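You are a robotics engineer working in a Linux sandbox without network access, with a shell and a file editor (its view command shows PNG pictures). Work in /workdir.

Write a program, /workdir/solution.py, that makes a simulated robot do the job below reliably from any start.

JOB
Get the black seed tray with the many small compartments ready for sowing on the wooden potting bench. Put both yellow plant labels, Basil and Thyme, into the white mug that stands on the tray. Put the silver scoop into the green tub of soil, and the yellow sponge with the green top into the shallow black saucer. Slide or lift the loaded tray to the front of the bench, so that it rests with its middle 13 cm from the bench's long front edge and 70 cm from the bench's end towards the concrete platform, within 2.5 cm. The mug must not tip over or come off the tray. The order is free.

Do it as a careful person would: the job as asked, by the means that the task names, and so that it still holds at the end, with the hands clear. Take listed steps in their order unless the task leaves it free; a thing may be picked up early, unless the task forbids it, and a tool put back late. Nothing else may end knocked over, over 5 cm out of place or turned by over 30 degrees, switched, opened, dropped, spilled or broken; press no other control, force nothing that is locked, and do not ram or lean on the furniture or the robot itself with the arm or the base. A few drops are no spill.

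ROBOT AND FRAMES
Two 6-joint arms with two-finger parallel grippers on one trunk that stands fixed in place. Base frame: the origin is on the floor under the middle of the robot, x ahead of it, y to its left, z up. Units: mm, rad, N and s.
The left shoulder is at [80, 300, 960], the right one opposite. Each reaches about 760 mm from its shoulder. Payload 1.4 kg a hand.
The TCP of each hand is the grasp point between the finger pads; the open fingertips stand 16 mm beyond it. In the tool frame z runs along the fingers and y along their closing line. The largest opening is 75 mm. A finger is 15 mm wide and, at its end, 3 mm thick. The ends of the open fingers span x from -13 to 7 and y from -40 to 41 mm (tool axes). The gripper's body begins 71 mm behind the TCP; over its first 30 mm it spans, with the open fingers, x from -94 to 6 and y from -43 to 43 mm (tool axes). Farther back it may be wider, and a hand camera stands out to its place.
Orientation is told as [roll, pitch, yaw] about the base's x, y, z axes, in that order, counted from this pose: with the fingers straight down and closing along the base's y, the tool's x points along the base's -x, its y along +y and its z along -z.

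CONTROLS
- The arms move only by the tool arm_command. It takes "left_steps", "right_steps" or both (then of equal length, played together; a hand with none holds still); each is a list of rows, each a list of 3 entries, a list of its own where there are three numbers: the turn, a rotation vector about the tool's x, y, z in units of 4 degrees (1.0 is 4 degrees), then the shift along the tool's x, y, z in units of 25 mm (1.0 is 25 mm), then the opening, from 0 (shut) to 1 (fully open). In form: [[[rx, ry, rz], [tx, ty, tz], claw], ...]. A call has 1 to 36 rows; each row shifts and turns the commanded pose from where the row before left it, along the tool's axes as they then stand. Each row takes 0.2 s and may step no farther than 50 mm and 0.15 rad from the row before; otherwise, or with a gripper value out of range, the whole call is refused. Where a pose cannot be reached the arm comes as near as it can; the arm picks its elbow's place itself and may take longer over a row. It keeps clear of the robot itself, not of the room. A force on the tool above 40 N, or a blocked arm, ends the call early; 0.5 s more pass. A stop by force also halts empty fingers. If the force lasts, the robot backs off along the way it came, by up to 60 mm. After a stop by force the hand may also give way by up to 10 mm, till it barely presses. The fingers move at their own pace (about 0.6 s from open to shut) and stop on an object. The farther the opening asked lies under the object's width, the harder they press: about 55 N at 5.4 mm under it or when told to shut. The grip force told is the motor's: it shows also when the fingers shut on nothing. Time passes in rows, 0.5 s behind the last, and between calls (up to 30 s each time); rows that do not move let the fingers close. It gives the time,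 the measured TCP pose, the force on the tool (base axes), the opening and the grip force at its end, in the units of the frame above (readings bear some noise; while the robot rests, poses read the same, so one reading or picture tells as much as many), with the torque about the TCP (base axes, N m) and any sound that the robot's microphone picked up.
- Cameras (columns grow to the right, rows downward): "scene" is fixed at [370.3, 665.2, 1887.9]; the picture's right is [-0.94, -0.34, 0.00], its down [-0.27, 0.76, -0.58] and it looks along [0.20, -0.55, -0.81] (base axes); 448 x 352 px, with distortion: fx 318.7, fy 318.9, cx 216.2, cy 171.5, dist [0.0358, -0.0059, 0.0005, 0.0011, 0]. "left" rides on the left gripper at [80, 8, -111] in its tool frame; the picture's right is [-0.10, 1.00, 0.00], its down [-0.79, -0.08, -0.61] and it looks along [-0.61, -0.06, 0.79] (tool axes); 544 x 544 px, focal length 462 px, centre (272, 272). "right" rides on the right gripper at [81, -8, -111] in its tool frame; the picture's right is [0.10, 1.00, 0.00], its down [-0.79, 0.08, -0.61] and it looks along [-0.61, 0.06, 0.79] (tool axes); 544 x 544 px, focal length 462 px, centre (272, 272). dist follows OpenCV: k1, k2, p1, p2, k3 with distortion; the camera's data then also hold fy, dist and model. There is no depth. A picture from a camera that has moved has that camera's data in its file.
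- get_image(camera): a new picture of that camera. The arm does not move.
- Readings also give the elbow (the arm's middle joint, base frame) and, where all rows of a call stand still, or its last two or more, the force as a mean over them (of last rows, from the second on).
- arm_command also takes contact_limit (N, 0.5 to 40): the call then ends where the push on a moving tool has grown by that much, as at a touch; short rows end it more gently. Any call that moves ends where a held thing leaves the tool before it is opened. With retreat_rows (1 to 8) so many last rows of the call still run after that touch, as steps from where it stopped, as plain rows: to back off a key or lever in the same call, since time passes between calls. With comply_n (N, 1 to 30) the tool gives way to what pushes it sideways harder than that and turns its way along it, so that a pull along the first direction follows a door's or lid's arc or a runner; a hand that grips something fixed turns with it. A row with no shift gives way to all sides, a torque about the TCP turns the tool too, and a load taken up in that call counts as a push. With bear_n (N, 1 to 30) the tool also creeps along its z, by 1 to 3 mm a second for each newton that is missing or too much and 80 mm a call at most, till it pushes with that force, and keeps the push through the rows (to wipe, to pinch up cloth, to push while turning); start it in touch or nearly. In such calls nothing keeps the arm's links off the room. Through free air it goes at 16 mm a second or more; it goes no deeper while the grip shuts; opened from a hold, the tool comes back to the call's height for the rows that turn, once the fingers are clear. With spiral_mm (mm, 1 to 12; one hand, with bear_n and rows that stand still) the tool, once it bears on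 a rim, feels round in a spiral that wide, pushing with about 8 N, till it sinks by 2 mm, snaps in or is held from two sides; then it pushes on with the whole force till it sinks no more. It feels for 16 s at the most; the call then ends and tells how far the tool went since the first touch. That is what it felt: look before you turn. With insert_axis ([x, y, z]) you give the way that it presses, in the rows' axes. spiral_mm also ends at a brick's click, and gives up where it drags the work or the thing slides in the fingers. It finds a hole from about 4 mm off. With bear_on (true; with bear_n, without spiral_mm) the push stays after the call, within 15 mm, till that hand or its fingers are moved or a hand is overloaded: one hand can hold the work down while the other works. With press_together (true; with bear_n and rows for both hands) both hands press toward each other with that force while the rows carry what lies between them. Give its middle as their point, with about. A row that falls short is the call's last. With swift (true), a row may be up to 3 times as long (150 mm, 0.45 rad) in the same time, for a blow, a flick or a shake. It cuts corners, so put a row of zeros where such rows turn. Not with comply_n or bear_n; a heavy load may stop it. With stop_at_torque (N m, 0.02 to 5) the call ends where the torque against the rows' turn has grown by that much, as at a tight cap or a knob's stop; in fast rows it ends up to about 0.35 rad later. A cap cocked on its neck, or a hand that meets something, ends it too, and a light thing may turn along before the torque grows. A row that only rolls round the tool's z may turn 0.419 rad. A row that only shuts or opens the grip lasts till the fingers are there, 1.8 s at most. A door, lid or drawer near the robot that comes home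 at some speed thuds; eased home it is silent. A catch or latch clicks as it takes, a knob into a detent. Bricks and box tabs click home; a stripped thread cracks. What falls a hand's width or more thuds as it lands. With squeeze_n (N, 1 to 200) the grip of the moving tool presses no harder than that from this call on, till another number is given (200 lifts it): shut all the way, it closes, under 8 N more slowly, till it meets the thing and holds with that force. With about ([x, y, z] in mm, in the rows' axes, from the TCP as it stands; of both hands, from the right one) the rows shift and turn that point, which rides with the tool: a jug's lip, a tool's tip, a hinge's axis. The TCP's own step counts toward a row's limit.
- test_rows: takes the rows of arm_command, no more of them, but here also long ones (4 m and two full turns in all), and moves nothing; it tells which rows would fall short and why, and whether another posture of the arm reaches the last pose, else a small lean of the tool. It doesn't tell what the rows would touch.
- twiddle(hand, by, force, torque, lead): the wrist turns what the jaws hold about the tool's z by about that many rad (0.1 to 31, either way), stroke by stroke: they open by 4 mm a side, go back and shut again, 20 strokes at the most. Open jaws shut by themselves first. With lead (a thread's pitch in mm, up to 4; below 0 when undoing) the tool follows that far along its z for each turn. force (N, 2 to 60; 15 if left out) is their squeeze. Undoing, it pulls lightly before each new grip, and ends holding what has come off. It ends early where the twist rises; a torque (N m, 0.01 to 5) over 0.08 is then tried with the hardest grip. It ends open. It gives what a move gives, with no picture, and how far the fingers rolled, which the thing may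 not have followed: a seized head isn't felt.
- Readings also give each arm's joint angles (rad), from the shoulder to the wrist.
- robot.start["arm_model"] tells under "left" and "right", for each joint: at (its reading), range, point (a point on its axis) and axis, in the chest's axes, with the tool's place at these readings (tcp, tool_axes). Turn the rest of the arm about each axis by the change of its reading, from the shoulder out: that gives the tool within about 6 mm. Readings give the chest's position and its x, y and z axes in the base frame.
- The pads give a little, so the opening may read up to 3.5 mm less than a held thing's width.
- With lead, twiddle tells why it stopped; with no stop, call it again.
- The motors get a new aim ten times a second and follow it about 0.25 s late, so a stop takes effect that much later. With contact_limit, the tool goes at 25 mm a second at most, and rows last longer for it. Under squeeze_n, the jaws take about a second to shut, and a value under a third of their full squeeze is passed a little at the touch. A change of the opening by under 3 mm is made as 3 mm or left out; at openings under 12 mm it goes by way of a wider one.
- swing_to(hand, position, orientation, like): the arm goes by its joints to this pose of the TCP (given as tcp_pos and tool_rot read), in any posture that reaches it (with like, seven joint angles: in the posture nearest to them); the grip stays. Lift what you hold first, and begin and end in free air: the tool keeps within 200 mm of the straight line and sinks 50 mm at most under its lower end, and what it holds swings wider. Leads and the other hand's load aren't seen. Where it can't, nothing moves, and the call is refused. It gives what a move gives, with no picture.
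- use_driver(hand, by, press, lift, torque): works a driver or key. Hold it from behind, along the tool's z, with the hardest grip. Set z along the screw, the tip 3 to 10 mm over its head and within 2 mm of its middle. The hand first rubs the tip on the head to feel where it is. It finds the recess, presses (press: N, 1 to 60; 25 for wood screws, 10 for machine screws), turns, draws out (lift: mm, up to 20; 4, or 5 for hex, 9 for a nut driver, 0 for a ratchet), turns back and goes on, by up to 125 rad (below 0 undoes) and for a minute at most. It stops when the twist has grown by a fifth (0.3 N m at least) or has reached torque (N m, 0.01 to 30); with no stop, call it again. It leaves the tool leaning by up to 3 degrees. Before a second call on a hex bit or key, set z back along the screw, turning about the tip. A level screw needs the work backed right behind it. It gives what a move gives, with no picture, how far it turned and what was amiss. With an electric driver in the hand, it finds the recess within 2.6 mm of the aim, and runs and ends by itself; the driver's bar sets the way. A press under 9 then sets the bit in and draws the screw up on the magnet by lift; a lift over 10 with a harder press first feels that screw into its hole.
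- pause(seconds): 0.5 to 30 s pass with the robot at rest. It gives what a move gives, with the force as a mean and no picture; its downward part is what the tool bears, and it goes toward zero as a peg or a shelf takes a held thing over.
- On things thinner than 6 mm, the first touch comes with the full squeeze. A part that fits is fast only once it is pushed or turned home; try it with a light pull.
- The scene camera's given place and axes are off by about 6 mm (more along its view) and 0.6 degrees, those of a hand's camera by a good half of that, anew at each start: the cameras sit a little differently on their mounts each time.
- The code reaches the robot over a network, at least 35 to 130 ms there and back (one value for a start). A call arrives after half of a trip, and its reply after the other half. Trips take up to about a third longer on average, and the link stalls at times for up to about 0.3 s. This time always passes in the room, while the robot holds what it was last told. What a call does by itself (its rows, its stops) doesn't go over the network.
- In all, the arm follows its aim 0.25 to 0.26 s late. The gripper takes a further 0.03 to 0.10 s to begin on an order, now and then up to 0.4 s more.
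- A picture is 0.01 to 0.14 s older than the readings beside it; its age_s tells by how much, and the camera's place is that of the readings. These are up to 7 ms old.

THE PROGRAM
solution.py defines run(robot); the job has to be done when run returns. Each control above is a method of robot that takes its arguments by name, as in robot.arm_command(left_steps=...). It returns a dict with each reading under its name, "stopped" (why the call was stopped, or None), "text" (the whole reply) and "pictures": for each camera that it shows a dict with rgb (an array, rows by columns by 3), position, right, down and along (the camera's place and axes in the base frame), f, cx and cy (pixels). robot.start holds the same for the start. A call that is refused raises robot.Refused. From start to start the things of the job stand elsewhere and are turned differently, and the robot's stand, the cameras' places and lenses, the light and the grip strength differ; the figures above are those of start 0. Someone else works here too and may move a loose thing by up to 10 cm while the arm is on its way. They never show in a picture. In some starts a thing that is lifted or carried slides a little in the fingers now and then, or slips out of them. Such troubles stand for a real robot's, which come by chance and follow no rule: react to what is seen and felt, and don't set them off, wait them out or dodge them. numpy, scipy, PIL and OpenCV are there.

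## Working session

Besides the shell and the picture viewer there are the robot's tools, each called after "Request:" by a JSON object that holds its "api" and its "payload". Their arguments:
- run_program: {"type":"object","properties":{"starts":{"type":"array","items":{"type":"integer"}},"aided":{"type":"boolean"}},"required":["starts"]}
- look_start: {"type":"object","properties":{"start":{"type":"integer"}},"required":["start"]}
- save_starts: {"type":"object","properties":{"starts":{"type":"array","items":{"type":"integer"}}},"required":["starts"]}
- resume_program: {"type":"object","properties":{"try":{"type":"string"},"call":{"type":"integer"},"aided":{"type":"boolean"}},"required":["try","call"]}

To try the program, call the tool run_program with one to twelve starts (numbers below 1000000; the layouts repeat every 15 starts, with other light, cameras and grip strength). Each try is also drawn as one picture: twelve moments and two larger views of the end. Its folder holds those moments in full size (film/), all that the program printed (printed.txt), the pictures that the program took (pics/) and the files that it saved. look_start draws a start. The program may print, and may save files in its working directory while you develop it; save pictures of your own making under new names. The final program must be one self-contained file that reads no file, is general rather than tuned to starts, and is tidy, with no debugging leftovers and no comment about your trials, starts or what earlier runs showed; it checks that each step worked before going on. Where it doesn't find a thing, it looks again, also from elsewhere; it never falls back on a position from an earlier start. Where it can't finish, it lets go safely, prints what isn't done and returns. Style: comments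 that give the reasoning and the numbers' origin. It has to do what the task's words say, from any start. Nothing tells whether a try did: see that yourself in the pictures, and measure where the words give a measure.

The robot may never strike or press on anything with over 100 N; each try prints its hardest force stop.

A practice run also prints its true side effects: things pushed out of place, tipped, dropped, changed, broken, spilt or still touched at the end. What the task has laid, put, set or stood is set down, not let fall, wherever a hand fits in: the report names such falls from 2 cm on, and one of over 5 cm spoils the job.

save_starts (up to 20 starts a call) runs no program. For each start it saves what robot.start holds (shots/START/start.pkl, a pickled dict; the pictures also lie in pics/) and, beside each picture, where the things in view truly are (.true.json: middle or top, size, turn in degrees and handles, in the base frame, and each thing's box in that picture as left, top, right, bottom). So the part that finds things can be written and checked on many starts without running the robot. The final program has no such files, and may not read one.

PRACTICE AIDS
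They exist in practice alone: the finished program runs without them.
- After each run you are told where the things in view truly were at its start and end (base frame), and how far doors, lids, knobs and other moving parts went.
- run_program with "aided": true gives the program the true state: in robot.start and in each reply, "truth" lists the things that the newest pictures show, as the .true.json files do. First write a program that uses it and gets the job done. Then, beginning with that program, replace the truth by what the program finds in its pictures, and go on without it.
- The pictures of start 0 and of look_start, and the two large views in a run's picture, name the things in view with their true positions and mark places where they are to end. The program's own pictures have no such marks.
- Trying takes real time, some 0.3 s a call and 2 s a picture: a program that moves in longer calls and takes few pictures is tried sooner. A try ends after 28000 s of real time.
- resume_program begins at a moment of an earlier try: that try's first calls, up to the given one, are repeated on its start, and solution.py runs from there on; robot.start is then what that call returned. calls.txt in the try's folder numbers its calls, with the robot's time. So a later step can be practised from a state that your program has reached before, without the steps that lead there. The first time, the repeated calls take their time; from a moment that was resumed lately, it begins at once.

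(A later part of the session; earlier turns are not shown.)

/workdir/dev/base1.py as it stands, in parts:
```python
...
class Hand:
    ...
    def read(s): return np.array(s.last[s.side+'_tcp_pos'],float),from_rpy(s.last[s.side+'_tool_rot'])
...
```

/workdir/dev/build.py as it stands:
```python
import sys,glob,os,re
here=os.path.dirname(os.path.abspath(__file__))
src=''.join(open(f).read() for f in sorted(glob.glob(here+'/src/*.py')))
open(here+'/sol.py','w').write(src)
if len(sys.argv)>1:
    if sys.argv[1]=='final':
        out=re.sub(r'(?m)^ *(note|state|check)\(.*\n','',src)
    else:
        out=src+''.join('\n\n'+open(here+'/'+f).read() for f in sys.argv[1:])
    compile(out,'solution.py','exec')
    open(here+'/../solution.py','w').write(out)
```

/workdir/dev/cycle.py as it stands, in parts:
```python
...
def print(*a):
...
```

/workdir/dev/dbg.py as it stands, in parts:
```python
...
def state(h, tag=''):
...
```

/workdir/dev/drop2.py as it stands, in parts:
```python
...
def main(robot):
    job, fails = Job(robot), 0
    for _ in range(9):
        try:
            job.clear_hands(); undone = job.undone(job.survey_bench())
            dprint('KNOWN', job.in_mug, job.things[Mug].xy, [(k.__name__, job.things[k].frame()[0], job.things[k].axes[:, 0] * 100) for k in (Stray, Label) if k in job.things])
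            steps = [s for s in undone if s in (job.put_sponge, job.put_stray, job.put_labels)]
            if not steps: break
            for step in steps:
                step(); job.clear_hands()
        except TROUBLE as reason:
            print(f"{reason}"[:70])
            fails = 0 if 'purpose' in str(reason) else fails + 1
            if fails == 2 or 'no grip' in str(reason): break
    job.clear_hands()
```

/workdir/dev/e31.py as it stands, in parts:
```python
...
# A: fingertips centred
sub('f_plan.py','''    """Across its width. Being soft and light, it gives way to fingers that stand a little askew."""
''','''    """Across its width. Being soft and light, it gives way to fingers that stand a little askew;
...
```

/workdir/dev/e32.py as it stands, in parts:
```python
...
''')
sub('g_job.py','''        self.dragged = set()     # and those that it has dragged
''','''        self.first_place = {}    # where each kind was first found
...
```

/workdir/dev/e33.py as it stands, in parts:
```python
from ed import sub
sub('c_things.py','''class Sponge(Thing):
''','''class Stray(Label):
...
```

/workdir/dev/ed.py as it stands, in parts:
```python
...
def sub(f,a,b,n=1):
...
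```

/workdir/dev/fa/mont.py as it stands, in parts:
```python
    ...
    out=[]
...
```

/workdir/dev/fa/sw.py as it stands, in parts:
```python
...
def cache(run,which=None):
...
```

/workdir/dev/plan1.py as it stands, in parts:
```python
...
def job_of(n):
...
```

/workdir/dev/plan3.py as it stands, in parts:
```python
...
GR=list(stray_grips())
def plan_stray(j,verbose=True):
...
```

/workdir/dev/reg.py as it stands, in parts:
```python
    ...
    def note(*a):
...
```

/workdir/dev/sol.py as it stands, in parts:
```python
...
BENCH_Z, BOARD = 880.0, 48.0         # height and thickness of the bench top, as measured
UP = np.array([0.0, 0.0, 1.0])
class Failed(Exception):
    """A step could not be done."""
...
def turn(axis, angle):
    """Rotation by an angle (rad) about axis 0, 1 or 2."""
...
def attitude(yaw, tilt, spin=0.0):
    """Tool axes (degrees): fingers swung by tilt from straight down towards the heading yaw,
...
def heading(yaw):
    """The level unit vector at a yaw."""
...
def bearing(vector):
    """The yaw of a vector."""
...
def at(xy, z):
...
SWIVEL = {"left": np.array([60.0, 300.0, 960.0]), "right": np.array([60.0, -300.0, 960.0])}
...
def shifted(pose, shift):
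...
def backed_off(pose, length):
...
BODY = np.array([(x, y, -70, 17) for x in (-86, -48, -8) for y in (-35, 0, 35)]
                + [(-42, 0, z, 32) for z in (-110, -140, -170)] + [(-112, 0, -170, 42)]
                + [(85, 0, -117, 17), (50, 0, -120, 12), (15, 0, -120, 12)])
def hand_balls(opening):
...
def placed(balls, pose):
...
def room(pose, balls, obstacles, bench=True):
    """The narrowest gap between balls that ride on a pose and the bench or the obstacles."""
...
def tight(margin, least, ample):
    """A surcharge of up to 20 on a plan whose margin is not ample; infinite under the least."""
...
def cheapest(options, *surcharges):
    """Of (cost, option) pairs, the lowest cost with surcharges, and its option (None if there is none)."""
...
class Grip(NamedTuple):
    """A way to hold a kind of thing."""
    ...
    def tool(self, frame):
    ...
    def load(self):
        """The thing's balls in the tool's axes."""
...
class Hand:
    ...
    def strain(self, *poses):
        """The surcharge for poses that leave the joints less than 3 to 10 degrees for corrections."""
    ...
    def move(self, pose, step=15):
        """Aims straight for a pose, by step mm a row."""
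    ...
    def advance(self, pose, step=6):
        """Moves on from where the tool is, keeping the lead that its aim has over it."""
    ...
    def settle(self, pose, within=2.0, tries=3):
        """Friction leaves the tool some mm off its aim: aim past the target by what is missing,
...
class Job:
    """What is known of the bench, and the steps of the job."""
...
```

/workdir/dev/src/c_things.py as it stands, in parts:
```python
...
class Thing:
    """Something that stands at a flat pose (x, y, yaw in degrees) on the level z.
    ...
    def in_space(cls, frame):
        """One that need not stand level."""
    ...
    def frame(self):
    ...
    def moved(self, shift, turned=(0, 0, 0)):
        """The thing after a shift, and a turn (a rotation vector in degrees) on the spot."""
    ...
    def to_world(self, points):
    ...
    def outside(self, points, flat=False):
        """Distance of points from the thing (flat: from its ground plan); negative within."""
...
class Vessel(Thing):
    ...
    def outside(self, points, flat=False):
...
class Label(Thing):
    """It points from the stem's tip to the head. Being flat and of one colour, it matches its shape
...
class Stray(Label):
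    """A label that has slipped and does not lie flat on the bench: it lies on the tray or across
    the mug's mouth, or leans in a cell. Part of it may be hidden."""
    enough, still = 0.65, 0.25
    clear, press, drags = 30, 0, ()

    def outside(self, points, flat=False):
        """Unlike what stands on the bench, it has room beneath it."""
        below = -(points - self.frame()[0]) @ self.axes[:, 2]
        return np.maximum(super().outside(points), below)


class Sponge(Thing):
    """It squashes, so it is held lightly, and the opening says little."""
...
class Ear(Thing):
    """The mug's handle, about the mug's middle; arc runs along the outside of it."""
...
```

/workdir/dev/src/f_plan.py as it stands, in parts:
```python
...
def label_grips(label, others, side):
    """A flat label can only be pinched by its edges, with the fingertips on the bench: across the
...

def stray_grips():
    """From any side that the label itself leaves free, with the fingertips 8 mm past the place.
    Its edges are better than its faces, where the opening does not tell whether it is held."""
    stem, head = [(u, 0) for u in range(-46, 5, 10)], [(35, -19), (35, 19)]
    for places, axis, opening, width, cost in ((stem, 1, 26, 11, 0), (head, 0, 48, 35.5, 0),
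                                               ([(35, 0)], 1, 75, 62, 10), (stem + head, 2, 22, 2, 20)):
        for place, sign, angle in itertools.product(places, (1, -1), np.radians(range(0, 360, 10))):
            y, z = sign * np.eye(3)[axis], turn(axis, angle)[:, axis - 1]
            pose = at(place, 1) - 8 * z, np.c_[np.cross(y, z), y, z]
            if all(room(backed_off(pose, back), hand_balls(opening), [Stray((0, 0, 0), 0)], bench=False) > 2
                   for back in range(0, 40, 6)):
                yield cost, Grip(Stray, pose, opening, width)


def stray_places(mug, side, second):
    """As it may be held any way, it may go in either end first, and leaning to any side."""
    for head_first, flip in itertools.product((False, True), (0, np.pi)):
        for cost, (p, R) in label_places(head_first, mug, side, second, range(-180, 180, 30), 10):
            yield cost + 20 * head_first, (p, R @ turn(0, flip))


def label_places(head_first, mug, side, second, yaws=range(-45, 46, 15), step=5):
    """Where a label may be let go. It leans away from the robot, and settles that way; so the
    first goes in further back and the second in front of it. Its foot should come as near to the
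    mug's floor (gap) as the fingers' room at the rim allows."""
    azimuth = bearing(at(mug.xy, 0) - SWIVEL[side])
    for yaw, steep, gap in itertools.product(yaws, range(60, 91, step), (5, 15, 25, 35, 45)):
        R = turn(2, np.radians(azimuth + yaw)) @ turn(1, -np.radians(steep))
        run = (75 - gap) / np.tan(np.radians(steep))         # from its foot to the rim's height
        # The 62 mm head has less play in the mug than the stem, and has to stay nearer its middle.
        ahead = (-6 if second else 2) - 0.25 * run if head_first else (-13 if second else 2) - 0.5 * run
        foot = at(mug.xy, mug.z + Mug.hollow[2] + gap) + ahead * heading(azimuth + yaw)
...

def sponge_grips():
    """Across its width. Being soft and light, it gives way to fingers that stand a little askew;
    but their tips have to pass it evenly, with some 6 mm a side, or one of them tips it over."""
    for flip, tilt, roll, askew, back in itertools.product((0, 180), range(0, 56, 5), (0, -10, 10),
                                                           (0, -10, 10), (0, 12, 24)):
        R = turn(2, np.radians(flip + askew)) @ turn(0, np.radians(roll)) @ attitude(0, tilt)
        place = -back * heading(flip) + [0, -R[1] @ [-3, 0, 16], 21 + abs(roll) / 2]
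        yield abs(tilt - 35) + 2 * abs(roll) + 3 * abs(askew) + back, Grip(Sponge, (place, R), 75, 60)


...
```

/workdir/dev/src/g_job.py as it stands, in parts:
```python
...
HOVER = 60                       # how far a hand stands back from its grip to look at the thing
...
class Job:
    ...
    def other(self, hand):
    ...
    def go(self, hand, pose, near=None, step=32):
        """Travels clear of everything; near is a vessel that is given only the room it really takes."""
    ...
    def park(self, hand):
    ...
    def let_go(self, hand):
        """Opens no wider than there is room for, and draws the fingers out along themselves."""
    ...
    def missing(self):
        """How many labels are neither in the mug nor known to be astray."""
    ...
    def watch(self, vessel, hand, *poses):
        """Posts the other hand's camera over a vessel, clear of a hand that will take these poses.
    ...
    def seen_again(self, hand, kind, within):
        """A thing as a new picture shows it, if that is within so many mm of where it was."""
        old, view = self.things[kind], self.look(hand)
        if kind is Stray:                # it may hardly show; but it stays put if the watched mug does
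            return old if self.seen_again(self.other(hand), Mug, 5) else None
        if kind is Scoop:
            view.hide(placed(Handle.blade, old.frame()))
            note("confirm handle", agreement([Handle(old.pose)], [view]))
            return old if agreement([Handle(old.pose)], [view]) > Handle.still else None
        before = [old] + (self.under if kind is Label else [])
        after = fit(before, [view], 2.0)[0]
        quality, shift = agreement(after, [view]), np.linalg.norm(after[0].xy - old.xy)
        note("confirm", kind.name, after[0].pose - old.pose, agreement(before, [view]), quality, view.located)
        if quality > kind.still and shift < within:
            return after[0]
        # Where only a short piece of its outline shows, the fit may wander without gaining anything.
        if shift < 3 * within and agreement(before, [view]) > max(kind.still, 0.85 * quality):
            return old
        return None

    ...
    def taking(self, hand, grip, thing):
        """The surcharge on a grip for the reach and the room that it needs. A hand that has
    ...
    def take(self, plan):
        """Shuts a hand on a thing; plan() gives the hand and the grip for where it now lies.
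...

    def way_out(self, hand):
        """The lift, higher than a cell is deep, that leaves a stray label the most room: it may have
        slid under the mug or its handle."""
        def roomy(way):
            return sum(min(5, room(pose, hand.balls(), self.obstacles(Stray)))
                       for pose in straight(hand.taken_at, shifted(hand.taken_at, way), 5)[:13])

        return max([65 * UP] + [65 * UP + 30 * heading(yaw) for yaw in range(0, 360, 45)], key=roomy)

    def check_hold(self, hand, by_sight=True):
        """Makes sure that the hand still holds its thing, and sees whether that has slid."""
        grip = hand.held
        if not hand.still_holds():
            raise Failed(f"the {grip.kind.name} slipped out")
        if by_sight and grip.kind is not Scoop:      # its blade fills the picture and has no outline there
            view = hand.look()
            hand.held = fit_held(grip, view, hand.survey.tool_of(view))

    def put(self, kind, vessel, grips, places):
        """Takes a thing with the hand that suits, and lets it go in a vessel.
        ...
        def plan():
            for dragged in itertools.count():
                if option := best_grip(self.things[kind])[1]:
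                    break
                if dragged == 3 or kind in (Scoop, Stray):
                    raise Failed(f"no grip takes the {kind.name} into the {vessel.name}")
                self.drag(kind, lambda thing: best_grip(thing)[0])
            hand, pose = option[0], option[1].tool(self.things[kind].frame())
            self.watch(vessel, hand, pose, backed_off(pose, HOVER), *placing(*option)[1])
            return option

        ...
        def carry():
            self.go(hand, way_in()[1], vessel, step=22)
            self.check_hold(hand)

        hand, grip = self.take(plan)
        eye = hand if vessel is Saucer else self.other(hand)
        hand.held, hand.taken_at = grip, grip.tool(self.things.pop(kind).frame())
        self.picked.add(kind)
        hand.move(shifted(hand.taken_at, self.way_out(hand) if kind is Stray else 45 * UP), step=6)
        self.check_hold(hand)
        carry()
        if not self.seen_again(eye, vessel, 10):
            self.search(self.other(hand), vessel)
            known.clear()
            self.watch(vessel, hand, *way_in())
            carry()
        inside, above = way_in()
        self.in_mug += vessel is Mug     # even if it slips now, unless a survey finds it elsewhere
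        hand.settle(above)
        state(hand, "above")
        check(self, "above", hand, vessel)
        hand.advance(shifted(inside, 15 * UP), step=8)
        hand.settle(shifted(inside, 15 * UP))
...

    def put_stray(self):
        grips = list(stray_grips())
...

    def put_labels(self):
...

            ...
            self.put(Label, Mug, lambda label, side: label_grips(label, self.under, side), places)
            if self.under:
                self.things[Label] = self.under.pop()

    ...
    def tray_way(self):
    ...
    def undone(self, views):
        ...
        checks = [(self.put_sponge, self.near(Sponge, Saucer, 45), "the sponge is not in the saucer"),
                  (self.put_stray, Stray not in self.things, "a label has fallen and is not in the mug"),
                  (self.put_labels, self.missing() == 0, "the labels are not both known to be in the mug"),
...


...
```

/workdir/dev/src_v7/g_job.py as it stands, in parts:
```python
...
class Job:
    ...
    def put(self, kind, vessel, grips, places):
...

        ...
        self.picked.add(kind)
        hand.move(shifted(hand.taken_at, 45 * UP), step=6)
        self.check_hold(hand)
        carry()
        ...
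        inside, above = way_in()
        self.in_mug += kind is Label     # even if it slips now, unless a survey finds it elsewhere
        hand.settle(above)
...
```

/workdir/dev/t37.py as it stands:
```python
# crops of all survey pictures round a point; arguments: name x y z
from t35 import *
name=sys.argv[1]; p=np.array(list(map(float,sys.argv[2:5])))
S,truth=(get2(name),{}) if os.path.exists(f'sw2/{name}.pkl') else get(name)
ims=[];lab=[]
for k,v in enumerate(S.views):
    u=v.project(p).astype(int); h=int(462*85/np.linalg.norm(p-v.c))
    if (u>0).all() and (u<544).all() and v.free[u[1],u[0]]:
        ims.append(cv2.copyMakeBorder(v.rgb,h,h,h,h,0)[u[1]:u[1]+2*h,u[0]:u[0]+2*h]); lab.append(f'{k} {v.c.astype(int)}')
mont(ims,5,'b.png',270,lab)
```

```bash
cd /workdir/dev; for s in 15 17 19 21; do echo "== $s"; grep -E "^(DROP|KNOWN|survey|plan|shut|ear|no grip|the |  released)" ../runs/041_start$s/debug.txt | grep -v "sponge" | cut -c1-235 | sed 's/array//g; s/ true.* open/ open/'; done; cat fa/o1.txt fa/o2.txt | wc -l; grep STRAY fa/o1.txt fa/o2.txt | cut -c1-120
```

```text
== 15
survey at 104.1 in_mug 0 [([510.0, -170.0, 883.0], 0.0, 2, [880.0, 885.0]), ([495.0, -239.0, 881.0], 7.0, 0, [880.0, 882.0])]
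KNOWN 0 [582.5  27.2] [('Label', ([ 506.1, -169.3,  880. ]), ([ -0.2, 100. ,   0. ]))]
shut t 129.5 open 51.0 5.5 None []
  released truth [(([ 3.,  0., 20.]), None, None)] believed None
plan right label [35.  15.8 16.3] [-10.   0. -90.]
shut t 188.3 open 35.2 13.2 None []
DROP [ 20.6 -63.5 144.6] [30.2 19.3 93.4]
survey at 317.8 in_mug 0 [([679.0, -180.0, 881.0], -95.0, 180, [880.0, 882.0]), ([495.0, -239.0, 881.0], 7.0, 0, [880.0, 882.0])]
KNOWN 0 [582.   27.8] [('Label', ([ 490.2, -237.8,  880. ]), ([-12. ,  99.3,   0. ]))]
plan right label [35.  21.3 16. ] [ -5.   0. -90.]
shut t 356.9 open 35.2 15.0 None []
DROP [ 21.6 -37.2 142.1] [30.1 19.6 93.3]
survey at 487.9 in_mug 0 [([679.0, -180.0, 881.0], -95.0, 180, [880.0, 882.0]), ([659.0, -81.0, 881.0], -59.0, 180, [880.0, 882.0])]
KNOWN 0 [582.4  27.4] [('Label', ([ 675.6, -179.6,  880. ]), ([-99.6,   8.7,   0. ]))]
plan right label [ 35.  -18.6  16.1] [ 5.  0. 90.]
shut t 595.2 open 35.2 13.3 None []
DROP [-56.    6.5 146.9] [24.3 14.3 95.9]
survey at 733.8 in_mug 0 [([246.0, 157.0, 1.0], -159.0, 0, [0.0, 2.0]), ([659.0, -81.0, 881.0], -59.0, 180, [880.0, 882.0])]
KNOWN 0 [582.5  27.8] [('Label', ([655.6, -79.1, 880. ]), ([-86.4, -50.4,   0. ]))]
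plan right label [35.  18.6 16.1] [  5.   0. -90.]
shut t 840.1 open 35.2 11.7 None []
DROP [ 29.6  32.  158.4] [21.3 14.5 96.6]
ear [582.5  27.3   0. ]
survey at 979.7 in_mug 0 [([246.0, 157.0, 1.0], -159.0, 0, [0.0, 2.0]), ([715.0, 86.0, 931.0], 76.0, 0, [930.0, 932.0])]
KNOWN 0 [582.5  27.3] [('Stray', ([711. ,  87.6, 932.4]), ([-96.9,  24.6,  -2.9]))]
no grip takes the label into the mug
== 17
survey at 103.0 in_mug 0 [([509.0, -170.0, 883.0], -2.0, 2, [880.0, 885.0]), ([520.0, -230.0, 881.0], 0.0, 0, [880.0, 882.0])]
KNOWN 0 [632.3  37.5] [('Label', ([ 512.2, -169.3,  880. ]), ([  0.9, 100. ,   0. ]))]
shut t 129.8 open 54.0 5.2 None []
  released truth [(([-3.,  2., 20.]), None, None)] believed None
plan right label [35.  17.2 16.5] [-15.   0. -90.]
shut t 183.4 open 35.3 11.9 None []
  released truth [(([-2.,  1., 96.]), 52, [933.0, 1019.0]), (([-109., -265.,    1.]), 0, [880.0, 882.0])] believed None
plan right label [35.  17.2 16.5] [-15.   0. -90.]
shut t 234.2 open 35.3 14.5 None []
DROP [-63.   39.5 166.2] [23.8 14.7 96. ]
survey at 364.7 in_mug 1 [([627.0, 36.0, 976.0], -119.0, 52, [933.0, 1019.0]), ([327.0, 257.0, 1.0], 86.0, 0, [0.0, 2.0])]
KNOWN 1 [632.5  38.2] []
the label was not found
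survey at 480.1 in_mug 1 [([627.0, 36.0, 976.0], -119.0, 52, [933.0, 1019.0]), ([327.0, 257.0, 1.0], 86.0, 0, [0.0, 2.0])]
KNOWN 1 [631.   38.4] []
the label was not found
== 19
survey at 101.3 in_mug 0 [([510.0, -170.0, 881.0], 1.0, 0, [880.0, 882.0]), ([494.0, -221.0, 883.0], -76.0, 0, [882.0, 884.0])]
KNOWN 0 [579.9  37.3] [('Label', ([ 495.2, -216.2,  880. ]), ([96.3, 26.9,  0. ]))]
shut t 214.0 open 27.5 5.5 None []
  released truth [(([-3., -1., 37.]), None, None)] believed None
plan right label [40.8  0.  16.5] [-15.   0.  -0.]
shut t 268.8 open 61.4 13.4 None []
DROP [-17.8 -64.5 146.4] [30.3 19.1 93.4]
survey at 398.0 in_mug 0 [([510.0, -170.0, 881.0], 1.0, 0, [880.0, 882.0]), ([561.0, -72.0, 881.0], -94.0, 0, [880.0, 882.0])]
KNOWN 0 [580.6  37.2] [('Label', ([559.9, -65.4, 880. ]), ([99.8, -5.7,  0. ]))]
plan right label [-1.1  0.  16.6] [-25.   0.  -0.]
shut t 507.4 open 0.0 38.5 None []
plan right label [ 0.3  0.  16.6] [-20.   0.  -0.]
shut t 577.4 open 0.0 38.9 None []
plan right label [ 0.3  0.  16.6] [-20.   0.  -0.]
shut t 642.6 open 9.9 24.0 None []
DROP [ 69.4 -33.9 137.9] [43.2 27.9 85.8]
survey at 769.1 in_mug 0 [([671.0, -150.0, 881.0], -45.0, 0, [880.0, 882.0]), ([550.0, -132.0, 881.0], -91.0, 0, [880.0, 882.0])]
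KNOWN 0 [579.6  37.9] [('Label', ([ 548.9, -124.3,  880. ]), ([100. ,  -0.9,   0. ]))]
plan right label [ 0.3  0.  16.6] [-20.   0.  -0.]
shut t 827.8 open 9.9 20.5 None []
DROP [ 61.3  17.4 157.6] [41.6 26.1 87.1]
ear [581.4  37.1   0. ]
survey at 957.1 in_mug 0 [([671.0, -150.0, 881.0], -45.0, 0, [880.0, 882.0]), ([711.0, 16.0, 931.0], 112.0, 180, [930.0, 932.0])]
KNOWN 0 [581.4  37.1] [('Stray', ([708.6,  24.4, 929.5]), ([92.2, 37.4, 10.2])), ('Label', ([ 672.6, -142.9,  880. ]), ([70.2, 71.2,  0. ]))]
no grip takes the label into the mug
== 21
survey at 102.5 in_mug 0 [([510.0, -270.0, 883.0], 0.0, 4, [880.0, 886.0]), ([476.0, -294.0, 881.0], -2.0, 0, [880.0, 882.0])]
KNOWN 0 [567.4 -74.1] [('Label', ([ 510.7, -278.1,  880. ]), ([  0., 100.,   0.]))]
shut t 129.2 open 51.5 5.4 None []
  released truth [(([-2., -1., 20.]), None, None)] believed None
plan right label [-35.   -0.   15.5] [  0.   0. 180.]
shut t 190.5 open 10.4 10.5 None []
DROP [ 19.5 -26.8 154. ] [-24.1 -10.6 -96.5]
survey at 324.0 in_mug 1 [([575.0, -68.0, 975.0], 77.0, 51, [934.0, 1017.0]), ([476.0, -294.0, 881.0], -3.0, 0, [880.0, 882.0])]
KNOWN 1 [567.7 -75.2] [('Label', ([ 475.3, -301.4,  880. ]), ([ 6.1, 99.8,  0. ]))]
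plan right label [35.  21.3 16. ] [ -5.   0. -90.]
shut t 378.9 open 35.1 14.2 None []
DROP [-63.9   8.4 168.4] [24.7 11.8 96.2]
ear [566.8 -75.5   5. ]
survey at 508.7 in_mug 1 [([575.0, -68.0, 975.0], 77.0, 51, [934.0, 1017.0]), ([477.0, -94.0, 933.0], 73.0, 77, [882.0, 984.0])]
KNOWN 1 [566.8 -75.5] [('Stray', ([ 478.5, -100.5,  933.9]), ([-67.3, -59.3, -44.3]))]
no grip takes the label into the mug
51
fa/o1.txt:017_start31_4 STRAY [137. -39.   1.] [(4.0, 261, 0.6, 0.72, 931), (4.0, 248, 0.6, 0.84, 934), (3.0, 148, 0.82,
fa/o2.txt:019_start55_7 STRAY [-85. 100.   2.] [(8.5, 957, 0.98, 0.93, 932), (8.0, 913, 0.97, 0.94, 931), (8.0, 933, 0.9
fa/o2.txt:026_start79_2 STRAY [-20. -34.  85.] ['in', (3.0, 117, 0.62, 0.89, 1014), (3.0, 56, 0.41, 0.56, 1009), (2.0, 1
```

```bash
cd /workdir/dev; python3 - <<'E' &
from sw import *
cache('041_start21',[2]); cache('041_start15',[4])
E
python3 - <<'E'
from sw import *
cache('041_start19',[3])
E
wait; ls sw | grep 041; python3 plan4.py 041_start21_2 > o1.txt & python3 plan4.py 041_start15_4 041_start19_3; wait; cat o1.txt; python3 plan3.py 041_start21_2; python3 t37.py 041_start21_2 480 -100 940
```

```text
041_start15_4.pkl
041_start19_3.pkl
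041_start21_2.pkl
041_start15_4 143 reachable
   left 62 [35.  0.  1.] 52 [ -5.9  -5.7 -10.8  -9.3  -6.8  -8.8]
   left 11 [-46.   0.   1.] 72 [-10.3 -10.3 -13.9 -22.4 -19.  -16.1]
   left 62 [35.  0.  1.] 62 [-12.6 -12.6 -10.1  -7.2  -6.4  -8.6]
   left 2 [35. 19.  1.] 91 [-12.6 -12.6 -11.6 -20.5 -28.9 -35.9]
   left 11 [-36.   0.   1.] 72 [-14.7 -14.7 -23.3 -19.6 -22.5 -12.8]
   left 2 [-6.  0.  1.] 91 [-17.2 -17.2 -20.3 -16.5 -18.7 -41.8]
   left 2 [35. 19.  1.] 91 [-17.2 -17.2 -16.3 -22.1 -17.3 -26.2]
   left 2 [4. 0. 1.] 91 [-17.5 -17.5 -21.7 -13.3 -21.6 -42.4]
041_start19_3 310 reachable
   right 11 [-46.   0.   1.] 66 [ -9.9 -11.4  -5.4  -9.5 -15.6 -10.3]
   right 2 [-36.   0.   1.] 95 [-13.9 -13.9 -14.9 -15.8 -16.8 -38.2]
   right 2 [-26.   0.   1.] 96 [-14.  -14.  -15.  -16.1 -17.1 -39.3]
   right 2 [-16.   0.   1.] 96 [-14.  -14.  -14.  -15.1 -16.1 -38.3]
   right 11 [-36.   0.   1.] 66 [-14.1 -14.1  -9.   -4.8  -9.   -8.3]
   right 2 [-46.   0.   1.] 95 [-15.  -15.  -15.9 -16.8 -17.8 -39.3]
   right 2 [-36.   0.   1.] 96 [-15.  -15.  -16.1 -17.1 -22.  -40.3]
   right 2 [-46.   0.   1.] 96 [-15.7 -15.7 -16.6 -17.6 -18.6 -40.5]
041_start21_2 191 reachable
   left 11 [-36.   0.   1.] 65 [ 5.1  7.   9.   9.1 13.2  5.4]
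   right 11 [-46.   0.   1.] 70 [ 4.   3.5 11.3 12.2 15.6  5.7]
   left 11 [-46.   0.   1.] 70 [ 4.   3.5 11.3 12.2 15.6  5.7]
   right 11 [-36.   0.   1.] 70 [ 3.7  3.7  7.1  7.8 11.2  5.7]
   left 11 [-36.   0.   1.] 70 [ 3.7  3.7  7.1  7.8 11.2  5.7]
   right 2 [-36.   0.   1.] 70 [ 3.5  9.2  9.8 14.1 17.6 18.9]
   right 11 [-46.   0.   1.] 75 [ 3.   3.   4.8  7.4 10.   2. ]
   left 11 [-46.   0.   1.] 75 [ 3.   3.   4.8  7.4 10.   2. ]
947
041_start21_2 ['Tray', 'Mug', 'Tub', 'Saucer', 'Brush', 'Sponge', 'Scoop', 'Stray', 'Ear'] in mug 1
    [ 478. -101.  934.] ear 5.0 NONE takeable=3 1s
```

View /workdir/dev/b.png

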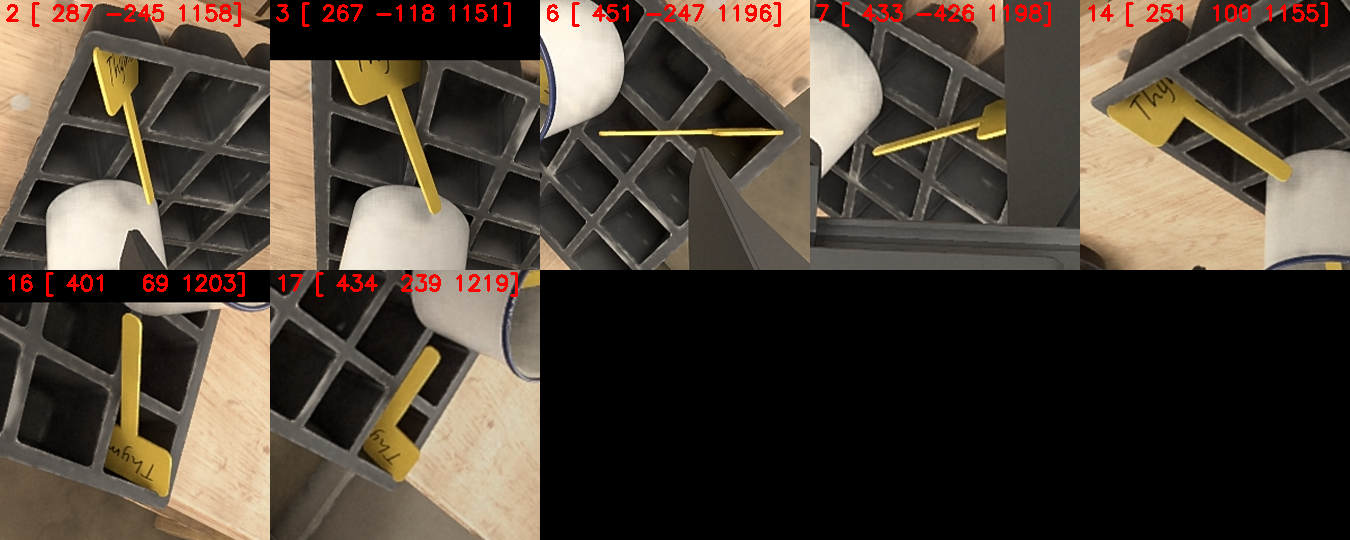

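```bash
cd /workdir/dev; cp src_v7/f_plan.py src/f_plan.py; python3 - <<'E'
from ed import sub
sub('f_plan.py','''def sponge_grips():''','''def stray_grips():
    """By the edges or the faces of its stem or head, from any side that the label itself leaves free,
    with the fingertips 7 mm past that place. It is light enough to turn into fingers that stand askew."""
    stem, head = [(u, 0) for u in range(-47, 10, 8)], [(35, v) for v in (-23, -15, 15, 23)]
    label = Stray((0, 0, 0), 0)
    for places, axis, opening, width in ((stem, 1, 24, 11), (head, 0, 48, 35.5), ([(35, 0)], 1, 75, 62),
                                         (stem + head, 2, 20, 2)):
        for sign, angle, *askew in itertools.product((1, -1), range(0, 360, 12), (0, -15, 15), (0, -20, 20)):
            y, z = sign * np.eye(3)[axis], turn(axis, np.radians(angle))[:, axis - 1]
            R = np.c_[np.cross(y, z), y, z] @ turn(2, np.radians(askew[0])) @ turn(0, np.radians(askew[1]))
            balls = np.vstack([hand_balls(opening) - [0, 0, back, 0] for back in range(0, 30, 6)])
            for place in places:
                pose = at(place, 1) - 9 * R[:, 2], R
                if room(pose, balls, [label], bench=False) > 1:
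                    yield np.abs(askew).sum(), Grip(Stray, pose, opening, width)


def stray_places(grip, spots, side):
    """Tool poses over spots on the bench, as low as hand and label allow. Best are those where the
    label's middle has the least way to sink when it is let go."""
    balls = np.vstack([grip.load(), hand_balls(grip.opening) + [0, 0, 0, 3], BODY + [0, 0, 0, 10]])
    for yaw, tilt, spin in itertools.product((0, -30, 30), range(0, 91, 10), range(-90, 91, 30)):
        R = attitude(yaw, tilt, spin)
        height, middle = (balls[:, 3] - balls[:, :3] @ R[2]).max(), grip.frame((np.zeros(3), R))[0]
        for cost, spot in spots:
            facing = turn(2, np.radians(bearing(spot - SWIVEL[side])))
            yield (cost + 2 * (height + middle[2]) + abs(yaw) / 6,
                   (at(spot - facing @ middle, BENCH_Z + height), facing @ R))


def sponge_grips():''')
sub('g_job.py','''        hand.move(shifted(hand.taken_at, self.way_out(hand) if kind is Stray else 45 * UP), step=6)
''','''        hand.move(shifted(hand.taken_at, 45 * UP), step=6)
''')
sub('g_job.py','''kind in (Scoop, Stray):''','''kind is Scoop:''')
sub('g_job.py','''self.in_mug += vessel is Mug     #''','''self.in_mug += kind is Label     #''')
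s=open('src/g_job.py').read()
i=s.index('    def way_out('); j=s.index('    def check_hold(')
s=s[:i]+s[j:]
i=s.index('    def put_stray('); j=s.index('            if self.under:\n                self.things[Label] = self.under.pop()')
s=s[:i]+'''    def plan_stray(self):
        stray = self.things[Stray]
        options = [(cost, (hand, grip)) for cost, grip in stray_grips() for hand in self.hands]
        option = cheapest(options, lambda option: self.taking(*option, stray))[1]
        if option is None:
            raise Failed("no grip takes the fallen label")
        pose = option[1].tool(stray.frame())
        self.watch(Mug, option[0], pose, backed_off(pose, HOVER))
        return option

    def laying(self, hand):
        """Where to lay the label that a hand holds: on free bench, and easy to reach again."""
        obstacles, balls = self.obstacles(), hand.balls()
        around = obstacles + [self.things[Label], *self.under] if Label in self.things else obstacles
        spots = []
        for place in itertools.product((90, 130, 170), range(-1100, -100, 40), [0]):
            spot = Thing(self.corner).to_world(place)
            reach = np.linalg.norm((spot - SWIVEL[hand.side])[:2])
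            gap = min(thing.outside(spot, flat=True) for thing in around)
            spots.append((tight(gap, 55, 110) + abs(reach - 480) / 10 + abs(spot[1]) / 30, spot))
        spots = sorted(spots, key=lambda spot: spot[0])[:12]
        pose = cheapest(stray_places(hand.held, spots, hand.side),
                        lambda pose: hand.strain(pose, shifted(pose, HOVER * UP), backed_off(pose, HOVER)),
                        lambda pose: tight(room(pose, balls, obstacles, bench=False), 12, 30))[1]
        if pose is None:
            raise Failed("there is no room to lay the fallen label down")
        return pose

    def lay_stray(self):
        """Few grips on a stray label would also lead into the mug; so it is laid on the bench first.
        It is lifted higher than a cell is deep, and aslant if it has slid under the mug or its handle."""
        def roomy(way):
            return sum(min(5, room(shifted(hand.taken_at, share * way), hand.balls(), self.obstacles(Stray)))
                       for share in np.linspace(0, 1, 14))

        hand, grip = self.take(self.plan_stray)
        hand.held, hand.taken_at = grip, grip.tool(self.things.pop(Stray).frame())
        ways = [65 * UP] + [65 * UP + 30 * heading(yaw) for yaw in range(0, 360, 45)]
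        hand.move(shifted(hand.taken_at, max(ways, key=roomy)), step=6)
        self.check_hold(hand)
        self.park(self.other(hand))
        down = self.laying(hand)
        note("laying", down[0], hand.held.frame(down)[0], hand.held.frame(down)[1][:, 2] * 100)
        self.go(hand, shifted(down, HOVER * UP), step=22)
        hand.move(shifted(down, 25 * UP), step=8)
        hand.settle(shifted(down, 25 * UP))
        hand.advance(down, step=4)
        state(hand, "laid")
        self.let_go(hand)
        raise Failed("the fallen label is back on the bench")

    def put_labels(self):
        while self.missing() > 0:
            self.put(Label, Mug, lambda label, side: label_grips(label, self.under, side),
                     lambda grip, side: label_places(grip, self.things[Mug], side, self.in_mug))
'''+s[j:]
s=s.replace('(self.put_stray, Stray not','(self.lay_stray, Stray not')
open('src/g_job.py','w').write(s)
sub('c_things.py','clear, press, drags = 30, 0, ()','clear, press, give = 30, 0, 12')
E
python3 build.py; cat > plan5.py <<'E'
# offline: how many synthetic strays can be taken
from plan3 import *
import plan3
def takeable(j,GR=GR):
    th=j.things[Stray]; opts=[(c,(h,g)) for h in j.hands for c,g in GR]
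    return cheapest(opts,lambda o:j.taking(*o,th))
def strays(j,rng,n):
    tray,mug=j.things[Tray],j.things[Mug]; out=[]
    while len(out)<n:
        if len(out)%2==0:
            c=tray.to_world([(rng.integers(6)-2.5)*53.2,(rng.integers(4)-1.5)*52.5,0]); yaw=tray.yaw+45+90*rng.integers(4)
            R=turn(2,np.radians(yaw))@turn(1,np.radians(25.5))@turn(0,np.pi/2); p=at(c-27*heading(yaw),933); kind='cell'
        else:
            p=at(mug.xy+rng.uniform(-130,130,2),930); R=turn(2,rng.uniform(0,6.28)); kind='flat'
            if tray.outside(p+20*R[:,0],flat=True)>-8: continue
        s=Stray.in_space((p,R)); pts=placed(Label.balls,s.frame())[:,:3]
        if np.linalg.norm(p[:2]-mug.xy)>135 or np.linalg.norm(pts[:,:2]-mug.xy,axis=1).min()<47: continue
        out.append((kind,s))
    return out
if __name__=='__main__':
  t=time.time(); print(len(GR),'grips')
  for n in map(int,sys.argv[1:]):
    j=job_of(n); j.things[Sponge]=Sponge(j.things[Saucer].pose); rng=np.random.default_rng(n); base=dict(j.things)
    for kind,s in strays(j,rng,4):
        r=[]
        for slid in (0,1):
            j.things=dict(base); way=j.tray_way()*slid
            for k in (Tray,Mug): j.things[k]=k(base[k].pose+way)
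            j.things[Stray]=s.moved(way); j.things[Ear]=Ear(at(j.things[Mug].xy,0)); t=time.process_time()
            c,o=takeable(j); r.append('NONE' if o is None else '%s c%.0f w%.0f'%(o[0].side,c,o[1].width)); r[-1]+=' %.0fs'%(time.process_time()-t)
            if o: break
        j.things=dict(base); print(n,kind,(s.xy-base[Mug].xy).round(),round(s.yaw),r,flush=True)
E
export OMP_NUM_THREADS=1; timeout 500 python3 plan5.py 15 16 17 18 19 20 21 > o1.txt & timeout 500 python3 plan5.py 22 23 24 25 26 27 28 > o2.txt; wait; cat o1.txt o2.txt
```

```text
7404 grips
15 cell [126. -43.] 141 ['right c34 w11 1s']
15 flat [-118.   19.] 53 ['left c57 w2 4s']
15 cell [-87.  94.] 51 ['right c0 w2 0s']
15 flat [89. 14.] -21 ['NONE 4s', 'NONE 4s']
16 cell [20. 91.] -39 ['left c0 w2 1s']
16 flat [-106.  -39.] -136 ['right c16 w62 2s']
16 cell [-87.  93.] 52 ['right c0 w2 0s']
16 flat [-87. -27.] 100 ['NONE 4s', 'NONE 4s']
17 cell [-49.  82.] -128 ['left c20 w11 1s']
17 flat [-13. 109.] -67 ['left c34 w11 3s']
17 cell [72. 96.] -38 ['left c0 w2 0s']
17 flat [-77. -37.] -50 ['left c48 w11 4s']
18 cell [58. 94.] -129 ['left c35 w2 2s']
18 flat [ 61. 106.] -40 ['left c30 w11 3s']
18 cell [20. 90.] -39 ['left c0 w2 1s']
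18 flat [33. 75.] 3 ['NONE 4s', 'NONE 4s']
19 cell [68.  5.] 142 ['right c31 w11 2s']
19 flat [-49. 108.] -26 ['left c35 w11 3s']
19 cell [121.  11.] 142 ['NONE 2s', 'NONE 2s']
19 flat [-10. 118.] 133 ['left c17 w62 2s']
20 cell [-31. 100.] 50 ['right c20 w11 2s']
20 flat [80. 81.] 2 ['NONE 4s', 'NONE 4s']
20 cell [119.  46.] -130 ['NONE 2s', 'NONE 3s']
20 flat [-95.  53.] -139 ['left c30 w36 2s']
21 cell [-47.  99.] 140 ['left c0 w2 0s']
21 flat [125. -20.] 40 ['NONE 4s', 'NONE 2s']
21 cell [22. 91.] -40 ['left c0 w2 1s']
21 flat [118. -41.] 159 ['right c59 w2 2s']
7404 grips
22 cell [116.  49.] -128 ['NONE 3s', 'NONE 2s']
22 flat [-107.   40.] 165 ['right c34 w36 3s']
22 cell [-74. -25.] -39 ['left c0 w2 1s']
22 flat [91. 88.] 19 ['NONE 4s', 'NONE 4s']
23 cell [-44. 105.] -38 ['left c0 w2 1s']
23 flat [-113.  -12.] 108 ['left c59 w11 4s']
23 cell [-107.   59.] 142 ['left c0 w2 0s']
23 flat [69. 90.] -22 ['NONE 2s', 'NONE 4s']
24 cell [-96.  43.] 140 ['left c0 w2 0s']
24 flat [18. 97.] 31 ['NONE 4s', 'NONE 4s']
24 cell [60. 94.] -130 ['NONE 2s', 'left c26 w11 2s']
24 flat [83. 55.] 147 ['NONE 2s', 'NONE 3s']
25 cell [78. 58.] 51 ['NONE 3s', 'NONE 4s']
25 flat [-38.  74.] 53 ['left c92 w11 4s']
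25 cell [116.  62.] 141 ['left c26 w2 1s']
25 flat [45. 69.] 6 ['left c119 w11 4s']
26 cell [-76. -12.] 52 ['right c0 w2 0s']
26 flat [-84.   2.] 123 ['right c25 w36 3s']
26 cell [83.  6.] 52 ['right c18 w11 1s']
26 flat [-68. 108.] -98 ['left c40 w11 4s']
27 cell [-88.  93.] 52 ['right c0 w2 0s']
27 flat [-46. 112.] -76 ['left c37 w11 4s']
27 cell [84. -7.] -38 ['NONE 3s', 'NONE 3s']
27 flat [-54. 115.] 145 ['left c39 w62 3s']
28 cell [ 21. 105.] 51 ['left c31 w11 2s']
28 flat [-44.  98.] -18 ['left c57 w11 4s']
28 cell [ 74. 110.] 51 ['left c33 w2 2s']
28 flat [120. -41.] 64 ['right c14 w11 1s']
```

```bash
cd /workdir/dev; cat > picked.py <<'E'
# practice only: for resumed tries in which labels and sponge have been handled before
_initp = Job.__init__
def _initp2(self, robot):
    _initp(self, robot); self.picked |= {Label, Sponge}
Job.__init__ = _initp2
E
sed -i 's/job.put_stray/job.lay_stray/; s/fails = 0 if .purpose. in str(reason)/fails = 0 if "purpose" in str(reason) or "back on" in str(reason)/' drop2.py; python3 build.py dbg.py picked.py; awk 'NR>=120 && NR<=175' ../runs/040_start106/calls.txt | cut -c1-60 | paste - - - - ; awk 'NR>=120 && NR<=160' ../runs/026_start79/calls.txt | cut -c1-60 | paste - - - -; tail -2 ../runs/041_start21/calls.txt
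```

```text
120 235.1 s arm_command	121 235.1 s get_image	122 236.9 s arm_command	123 238.5 s arm_command
124 239.6 s arm_command	125 247.4 s arm_command	126 249.2 s arm_command	127 254.0 s arm_command
128 254.1 s get_image	129 256.8 s arm_command	130 256.9 s get_image	131 265.1 s arm_command
132 266.8 s arm_command	133 266.9 s get_image	134 275.5 s arm_command	135 277.3 s arm_command
136 281.7 s arm_command	137 281.7 s get_image	138 284.2 s arm_command	139 285.8 s arm_command
140 286.9 s arm_command	141 288.1 s arm_command	142 290.3 s arm_command	143 290.3 s get_image
144 293.7 s arm_command	145 296.5 s arm_command	146 297.4 s arm_command	147 297.5 s get_image
148 304.3 s arm_command	149 312.1 s arm_command	150 313.8 s arm_command	151 314.8 s arm_command
152 316.6 s arm_command	153 321.6 s arm_command	154 323.5 s arm_command	155 326.1 s arm_command
156 326.1 s get_image	157 329.1 s arm_command	158 329.1 s get_image	159 332.3 s arm_command
160 332.4 s get_image	161 335.3 s arm_command	162 335.3 s get_image	163 337.9 s arm_command
164 337.9 s get_image	165 342.2 s arm_command	166 342.2 s get_image	167 344.9 s arm_command
168 345.0 s get_image	169 348.0 s arm_command	170 348.0 s get_image	171 350.9 s arm_command
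172 351.0 s get_image	173 359.2 s arm_command	174 360.2 s arm_command	175 360.2 s get_image
120 254.1 s arm_command	121 257.1 s arm_command	122 259.0 s arm_command	123 260.0 s arm_command
124 261.6 s arm_command	125 263.8 s arm_command	126 264.8 s arm_command	127 265.0 s get_image
128 268.2 s arm_command	129 274.1 s arm_command	130 274.2 s get_image	131 277.0 s arm_command
132 278.6 s arm_command	133 280.1 s arm_command	134 282.3 s arm_command	135 282.4 s get_image
136 285.8 s arm_command	137 288.9 s arm_command	138 289.9 s arm_command	139 290.0 s get_image
140 297.1 s arm_command	141 305.0 s arm_command	142 306.8 s arm_command	143 307.8 s arm_command
144 309.7 s arm_command	145 314.9 s arm_command	146 317.4 s arm_command	147 320.0 s arm_command
148 320.1 s get_image	149 323.1 s arm_command	150 323.2 s get_image	151 326.5 s arm_command
152 326.6 s get_image	153 329.4 s arm_command	154 329.5 s get_image	155 332.2 s arm_command
156 332.3 s get_image	157 336.6 s arm_command	158 336.8 s get_image	159 339.5 s arm_command
160 339.6 s get_image			
226 503.5 s get_image
227 508.7 s arm_command
```

Request:
{"api": "resume_program", "payload": {"try": "040_start106", "call": 154, "aided": true}}

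```text
start 106: the program ran to its end; ended at 932 s after 266 calls; force stops 0; side effects: none; picture: runs/042_start106/film.png
truly, at the start (base frame, mm): plant label middle [560.0, -170.0, 881.0], turned 0.0 degrees; enamel mug middle [627.0, 48.0, 970.0], turned 0.0 degrees; plant label middle [546.0, -234.0, 882.0], turned -19.0 degrees; soil scoop middle [529.0, 387.0, 901.0], turned 89.0 degrees; green soil tub middle [700.0, 410.0, 926.0], turned 0.0 degrees; sponge middle [666.0, -98.0, 896.0]; black pot saucer middle [713.0, -425.0, 892.0], turned -82.0 degrees; seed tray middle [632.0, 93.0, 905.0], turned 6.0 degrees; potting bench top top [810.0, -130.0, 880.0], turned -90.0 degrees; hand brush middle [590.0, -550.0, 919.0], turned -88.0 degrees; left potting bench drawer middle [730.0, 193.0, 741.0], slid to 0.0 (shut 0.0, open 385.0); right potting bench drawer middle [730.0, -452.0, 741.0], slid to -0.0 (shut 0.0, open 385.0)
truly, at the end (base frame, mm): plant label middle [622.0, -132.0, 981.0], turned 127.0 degrees; enamel mug middle [638.0, -125.0, 970.0], turned 4.0 degrees; plant label middle [620.0, -124.0, 976.0], turned -86.0 degrees; soil scoop middle [684.0, 443.0, 953.0], turned 118.0 degrees; green soil tub middle [700.0, 410.0, 926.0], turned 0.0 degrees; sponge middle [714.0, -424.0, 900.0]; black pot saucer middle [713.0, -425.0, 892.0], turned -82.0 degrees; seed tray middle [640.0, -80.0, 905.0], turned 6.0 degrees; potting bench top top [810.0, -130.0, 880.0], turned -90.0 degrees; hand brush middle [590.0, -550.0, 919.0], turned -88.0 degrees
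truly, parts that move: left potting bench drawer slides from 0 (shut) to 385 (open) mm: 0 at the start, 0 to 0 on the way, 0 at the end; right potting bench drawer slides from 0 (shut) to 385 (open) mm: -0 at the start, -0 to -0 on the way, -0 at the end; small spray bottle trigger turns from 0 (shut) to 20 (open) degrees: -0 at the start, -0 to -0 on the way, -0 at the end
Looking again, as the fallen label is back on the bench.
The job is done.
```

```bash
cd /workdir/dev; grep -vE "^(route|corner|tray |mug |tub |saucer|brush|sponge|scoop)" ../runs/042_start106/debug.txt | sed -n 1,40p | cut -c1-210 | sed 's/array//g'; ls ../runs/042_start106/pics | head -40 | tail -20 | tr '\n' ' '; cat v1.py
```

```text
filled saucer [63.7 66.4 54.8 49.5 53.7]
filled mug [50.7 81.1 72.5 75.2]
stray [ 622.1   79.9 1002. ] 5.9481463 [605.9  55.3 980.4] [64.9 -2.9 76. ] [ 75.9   8.7 -64.5] 520.13 0.93 0.4 True
stray [634.1 -20.1 948. ] 3.9973686 [650.5  -2.  934.6] [ 54.5  74.2 -39. ] [-76.6  63.   13. ] 78.49 0.56 0.79 False
stray [650.1   3.9 930. ] 3.571927 [648.6  -0.  933.3] [ 50.3  73.9 -44.7] [ 76.3 -62.3 -17.2] 70.29 0.56 0.81 False
stray [666.1  19.9 942. ] 2.8002338 [648.9  -3.  935.1] [ 53.5  74.2 -40.5] [-77.3  62.3  12.2] 56.39 0.58 0.77 False
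stray [ 810.1  115.9 1020. ] 1.9605125 [811.4 155.2 975.4] [ -4.9  58.  -81.3] [ 17.1 -79.7 -57.9] -17.96 0.0 -1.02 False
ear [611.5  51.3  20. ]
labels [([ 726.8, -421.1,  176. ])] 0.0
survey at 413.5 in_mug 1 [([648.0, -4.0, 933.0], -146.0, 99, [882.0, 984.0]), ([608.0, 51.0, 977.0], -86.0, 53, [932.0, 1022.0])]
plan right label [-56.   0.   1.] [-90.   0.  -0.]
confirm mug [ 0.2 -0.3  0. ] 0.37 0.37 True
touch t 472.1 true [620.7 -43.2 957.5] read-aim [-4.6 -0.1  0.9] [0.3 0.4 0.6] roll -66.2 F [-4.6, -1.4, 0.0] open 23.8 0.1 None []
down t 472.1 true [620.7 -43.2 957.5] read-aim [-4.6 -0.1  0.9] [0.3 0.4 0.6] roll -66.2 F [-4.6, -1.4, 0.0] open 23.8 0.1 None []
confirm mug [-0.2 -0.3  0. ] 0.41 0.42 True
shut t 475.6 true [622.  -42.5 959.9] read-aim [-3.1  0.2  3.4] [0.4 0.1 0.3] roll -66.4 F [-0.6, -0.4, 1.3] open 10.4 15.2 None []
hold 10.4 [4. 0. 0.] 0.57 0.94
laying [ 542.4 -170.4  932. ] [ 590.7 -157.4  906.6] [48.3 13.  86.6]
laid t 503.2 true [ 545.9 -170.   939.5] read-aim [-2.5  3.5  4.4] [-0.   0.   0.9] roll -0.0 F [0.0, 0.8, 2.1] open 10.4 14.3 None []
Looking again, as the fallen label is back on the bench.
filled saucer [62.  63.5 52.7 47.7 51.1]
filled mug [52.  83.7 71.2 44.8 93.7]
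stray [ 610.    69.1 1002. ] 5.9868474 [605.5  55.3 980.2] [65.4  2.1 75.6] [-75.4  -6.6  65.4] 448.74 0.74 0.24 True
stray [ 798.   101.1 1020. ] 1.7790742 [804.9 108.5 982.8] [24.5 -0.3 96.9] [ 4.4 99.9 -0.8] -280.5 -0.75 -1.34 False
labels [([ 584. , -155.6,   13.2])] 0.96
survey at 604.6 in_mug 1 [([584.0, -159.0, 881.0], 103.0, 180, [880.0, 882.0]), ([608.0, 51.0, 977.0], -85.0, 53, [932.0, 1022.0])]
plan right label [35.   0.  16.1] [-35.   0.  -0.]
confirm label [ 0.1 -0.1  0.1] 0.98 0.99 True
touch t 647.2 true [ 620.5 -147.3  895.6] read-aim [-1.7  3.4 12.4] [ 0.5 -0.8  0.4] roll -0.1 F [4.1, 1.2, 5.5] open 74.9 0.1 None []
down t 647.2 true [ 620.5 -147.3  895.6] read-aim [-1.7  3.4 12.4] [ 0.5 -0.8  0.4] roll -0.1 F [4.1, 1.2, 5.5] open 74.9 0.1 None []
confirm label [0.  0.  0.1] 0.98 0.98 True
shut t 650.8 true [ 620.9 -145.7  895.7] read-aim [-1.3  3.  12.3] [ 0.4 -0.9  0.5] roll -0.2 F [-1.5, 1.1, 2.2] open 61.2 14.7 None []
hold 61.2 [-1.5  0.   0. ] 0.93 0.98
hold 61.2 [ 4.  -6.5 -3. ] 0.65 0.68
confirm mug [0.1 0.2 0. ] 0.31 0.31 True
above t 667.6 true [ 607.5   37.8 1135.6] read-aim [-2.8 -0.7  2.8] [0.3 0.5 0.2] roll 0.5 F [-6.9, -0.6, 0.9] open 61.2 15.5 None []
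  above truth [(([ -2., -12., 215.]), 106, [1044.0, 1146.0]), (([-2.,  2., 97.]), 53, [932.0, 1022.0])] believed [ -2.5  -8.5 217.5]
inside t 674.9 true [ 606.    38.2 1032.1] read-aim [-4.7  0.  13.6] [ 0.3 -0.6 -0. ] roll -1.0 F [-2.3, -0.7, 1.5] open 61.2 14.6 None []
filled mug [48.5]
  released truth [(([  0.,  -8., 101.]), 115, [927.0, 1036.0]), (([-2.,  1., 96.]), 52, [933.0, 1020.0])] believed None
211_right.json 211_right.png 215_left.json 215_left.png 217_left.json 217_left.png 219_left.json 219_left.png 221_left.json 221_left.png 223_left.json 223_left.png 225_left.json 225_left.png 228_left.json 228_left.png 230_left.json 230_left.png 232_left.json 232_left.png import sys,glob,os,numpy as np
from PIL import Image
from mont import mont
run=sys.argv[1]; ns=[int(a) for a in sys.argv[4:]]
fs=[glob.glob(f'../runs/{run}/pics/{n:03d}_*.png')[0] for n in ns]
mont([np.asarray(Image.open(f).convert('RGB')) for f in fs],int(sys.argv[2]),'a.png',int(sys.argv[3]),[os.path.basename(f)[:-4] for f in fs])
```

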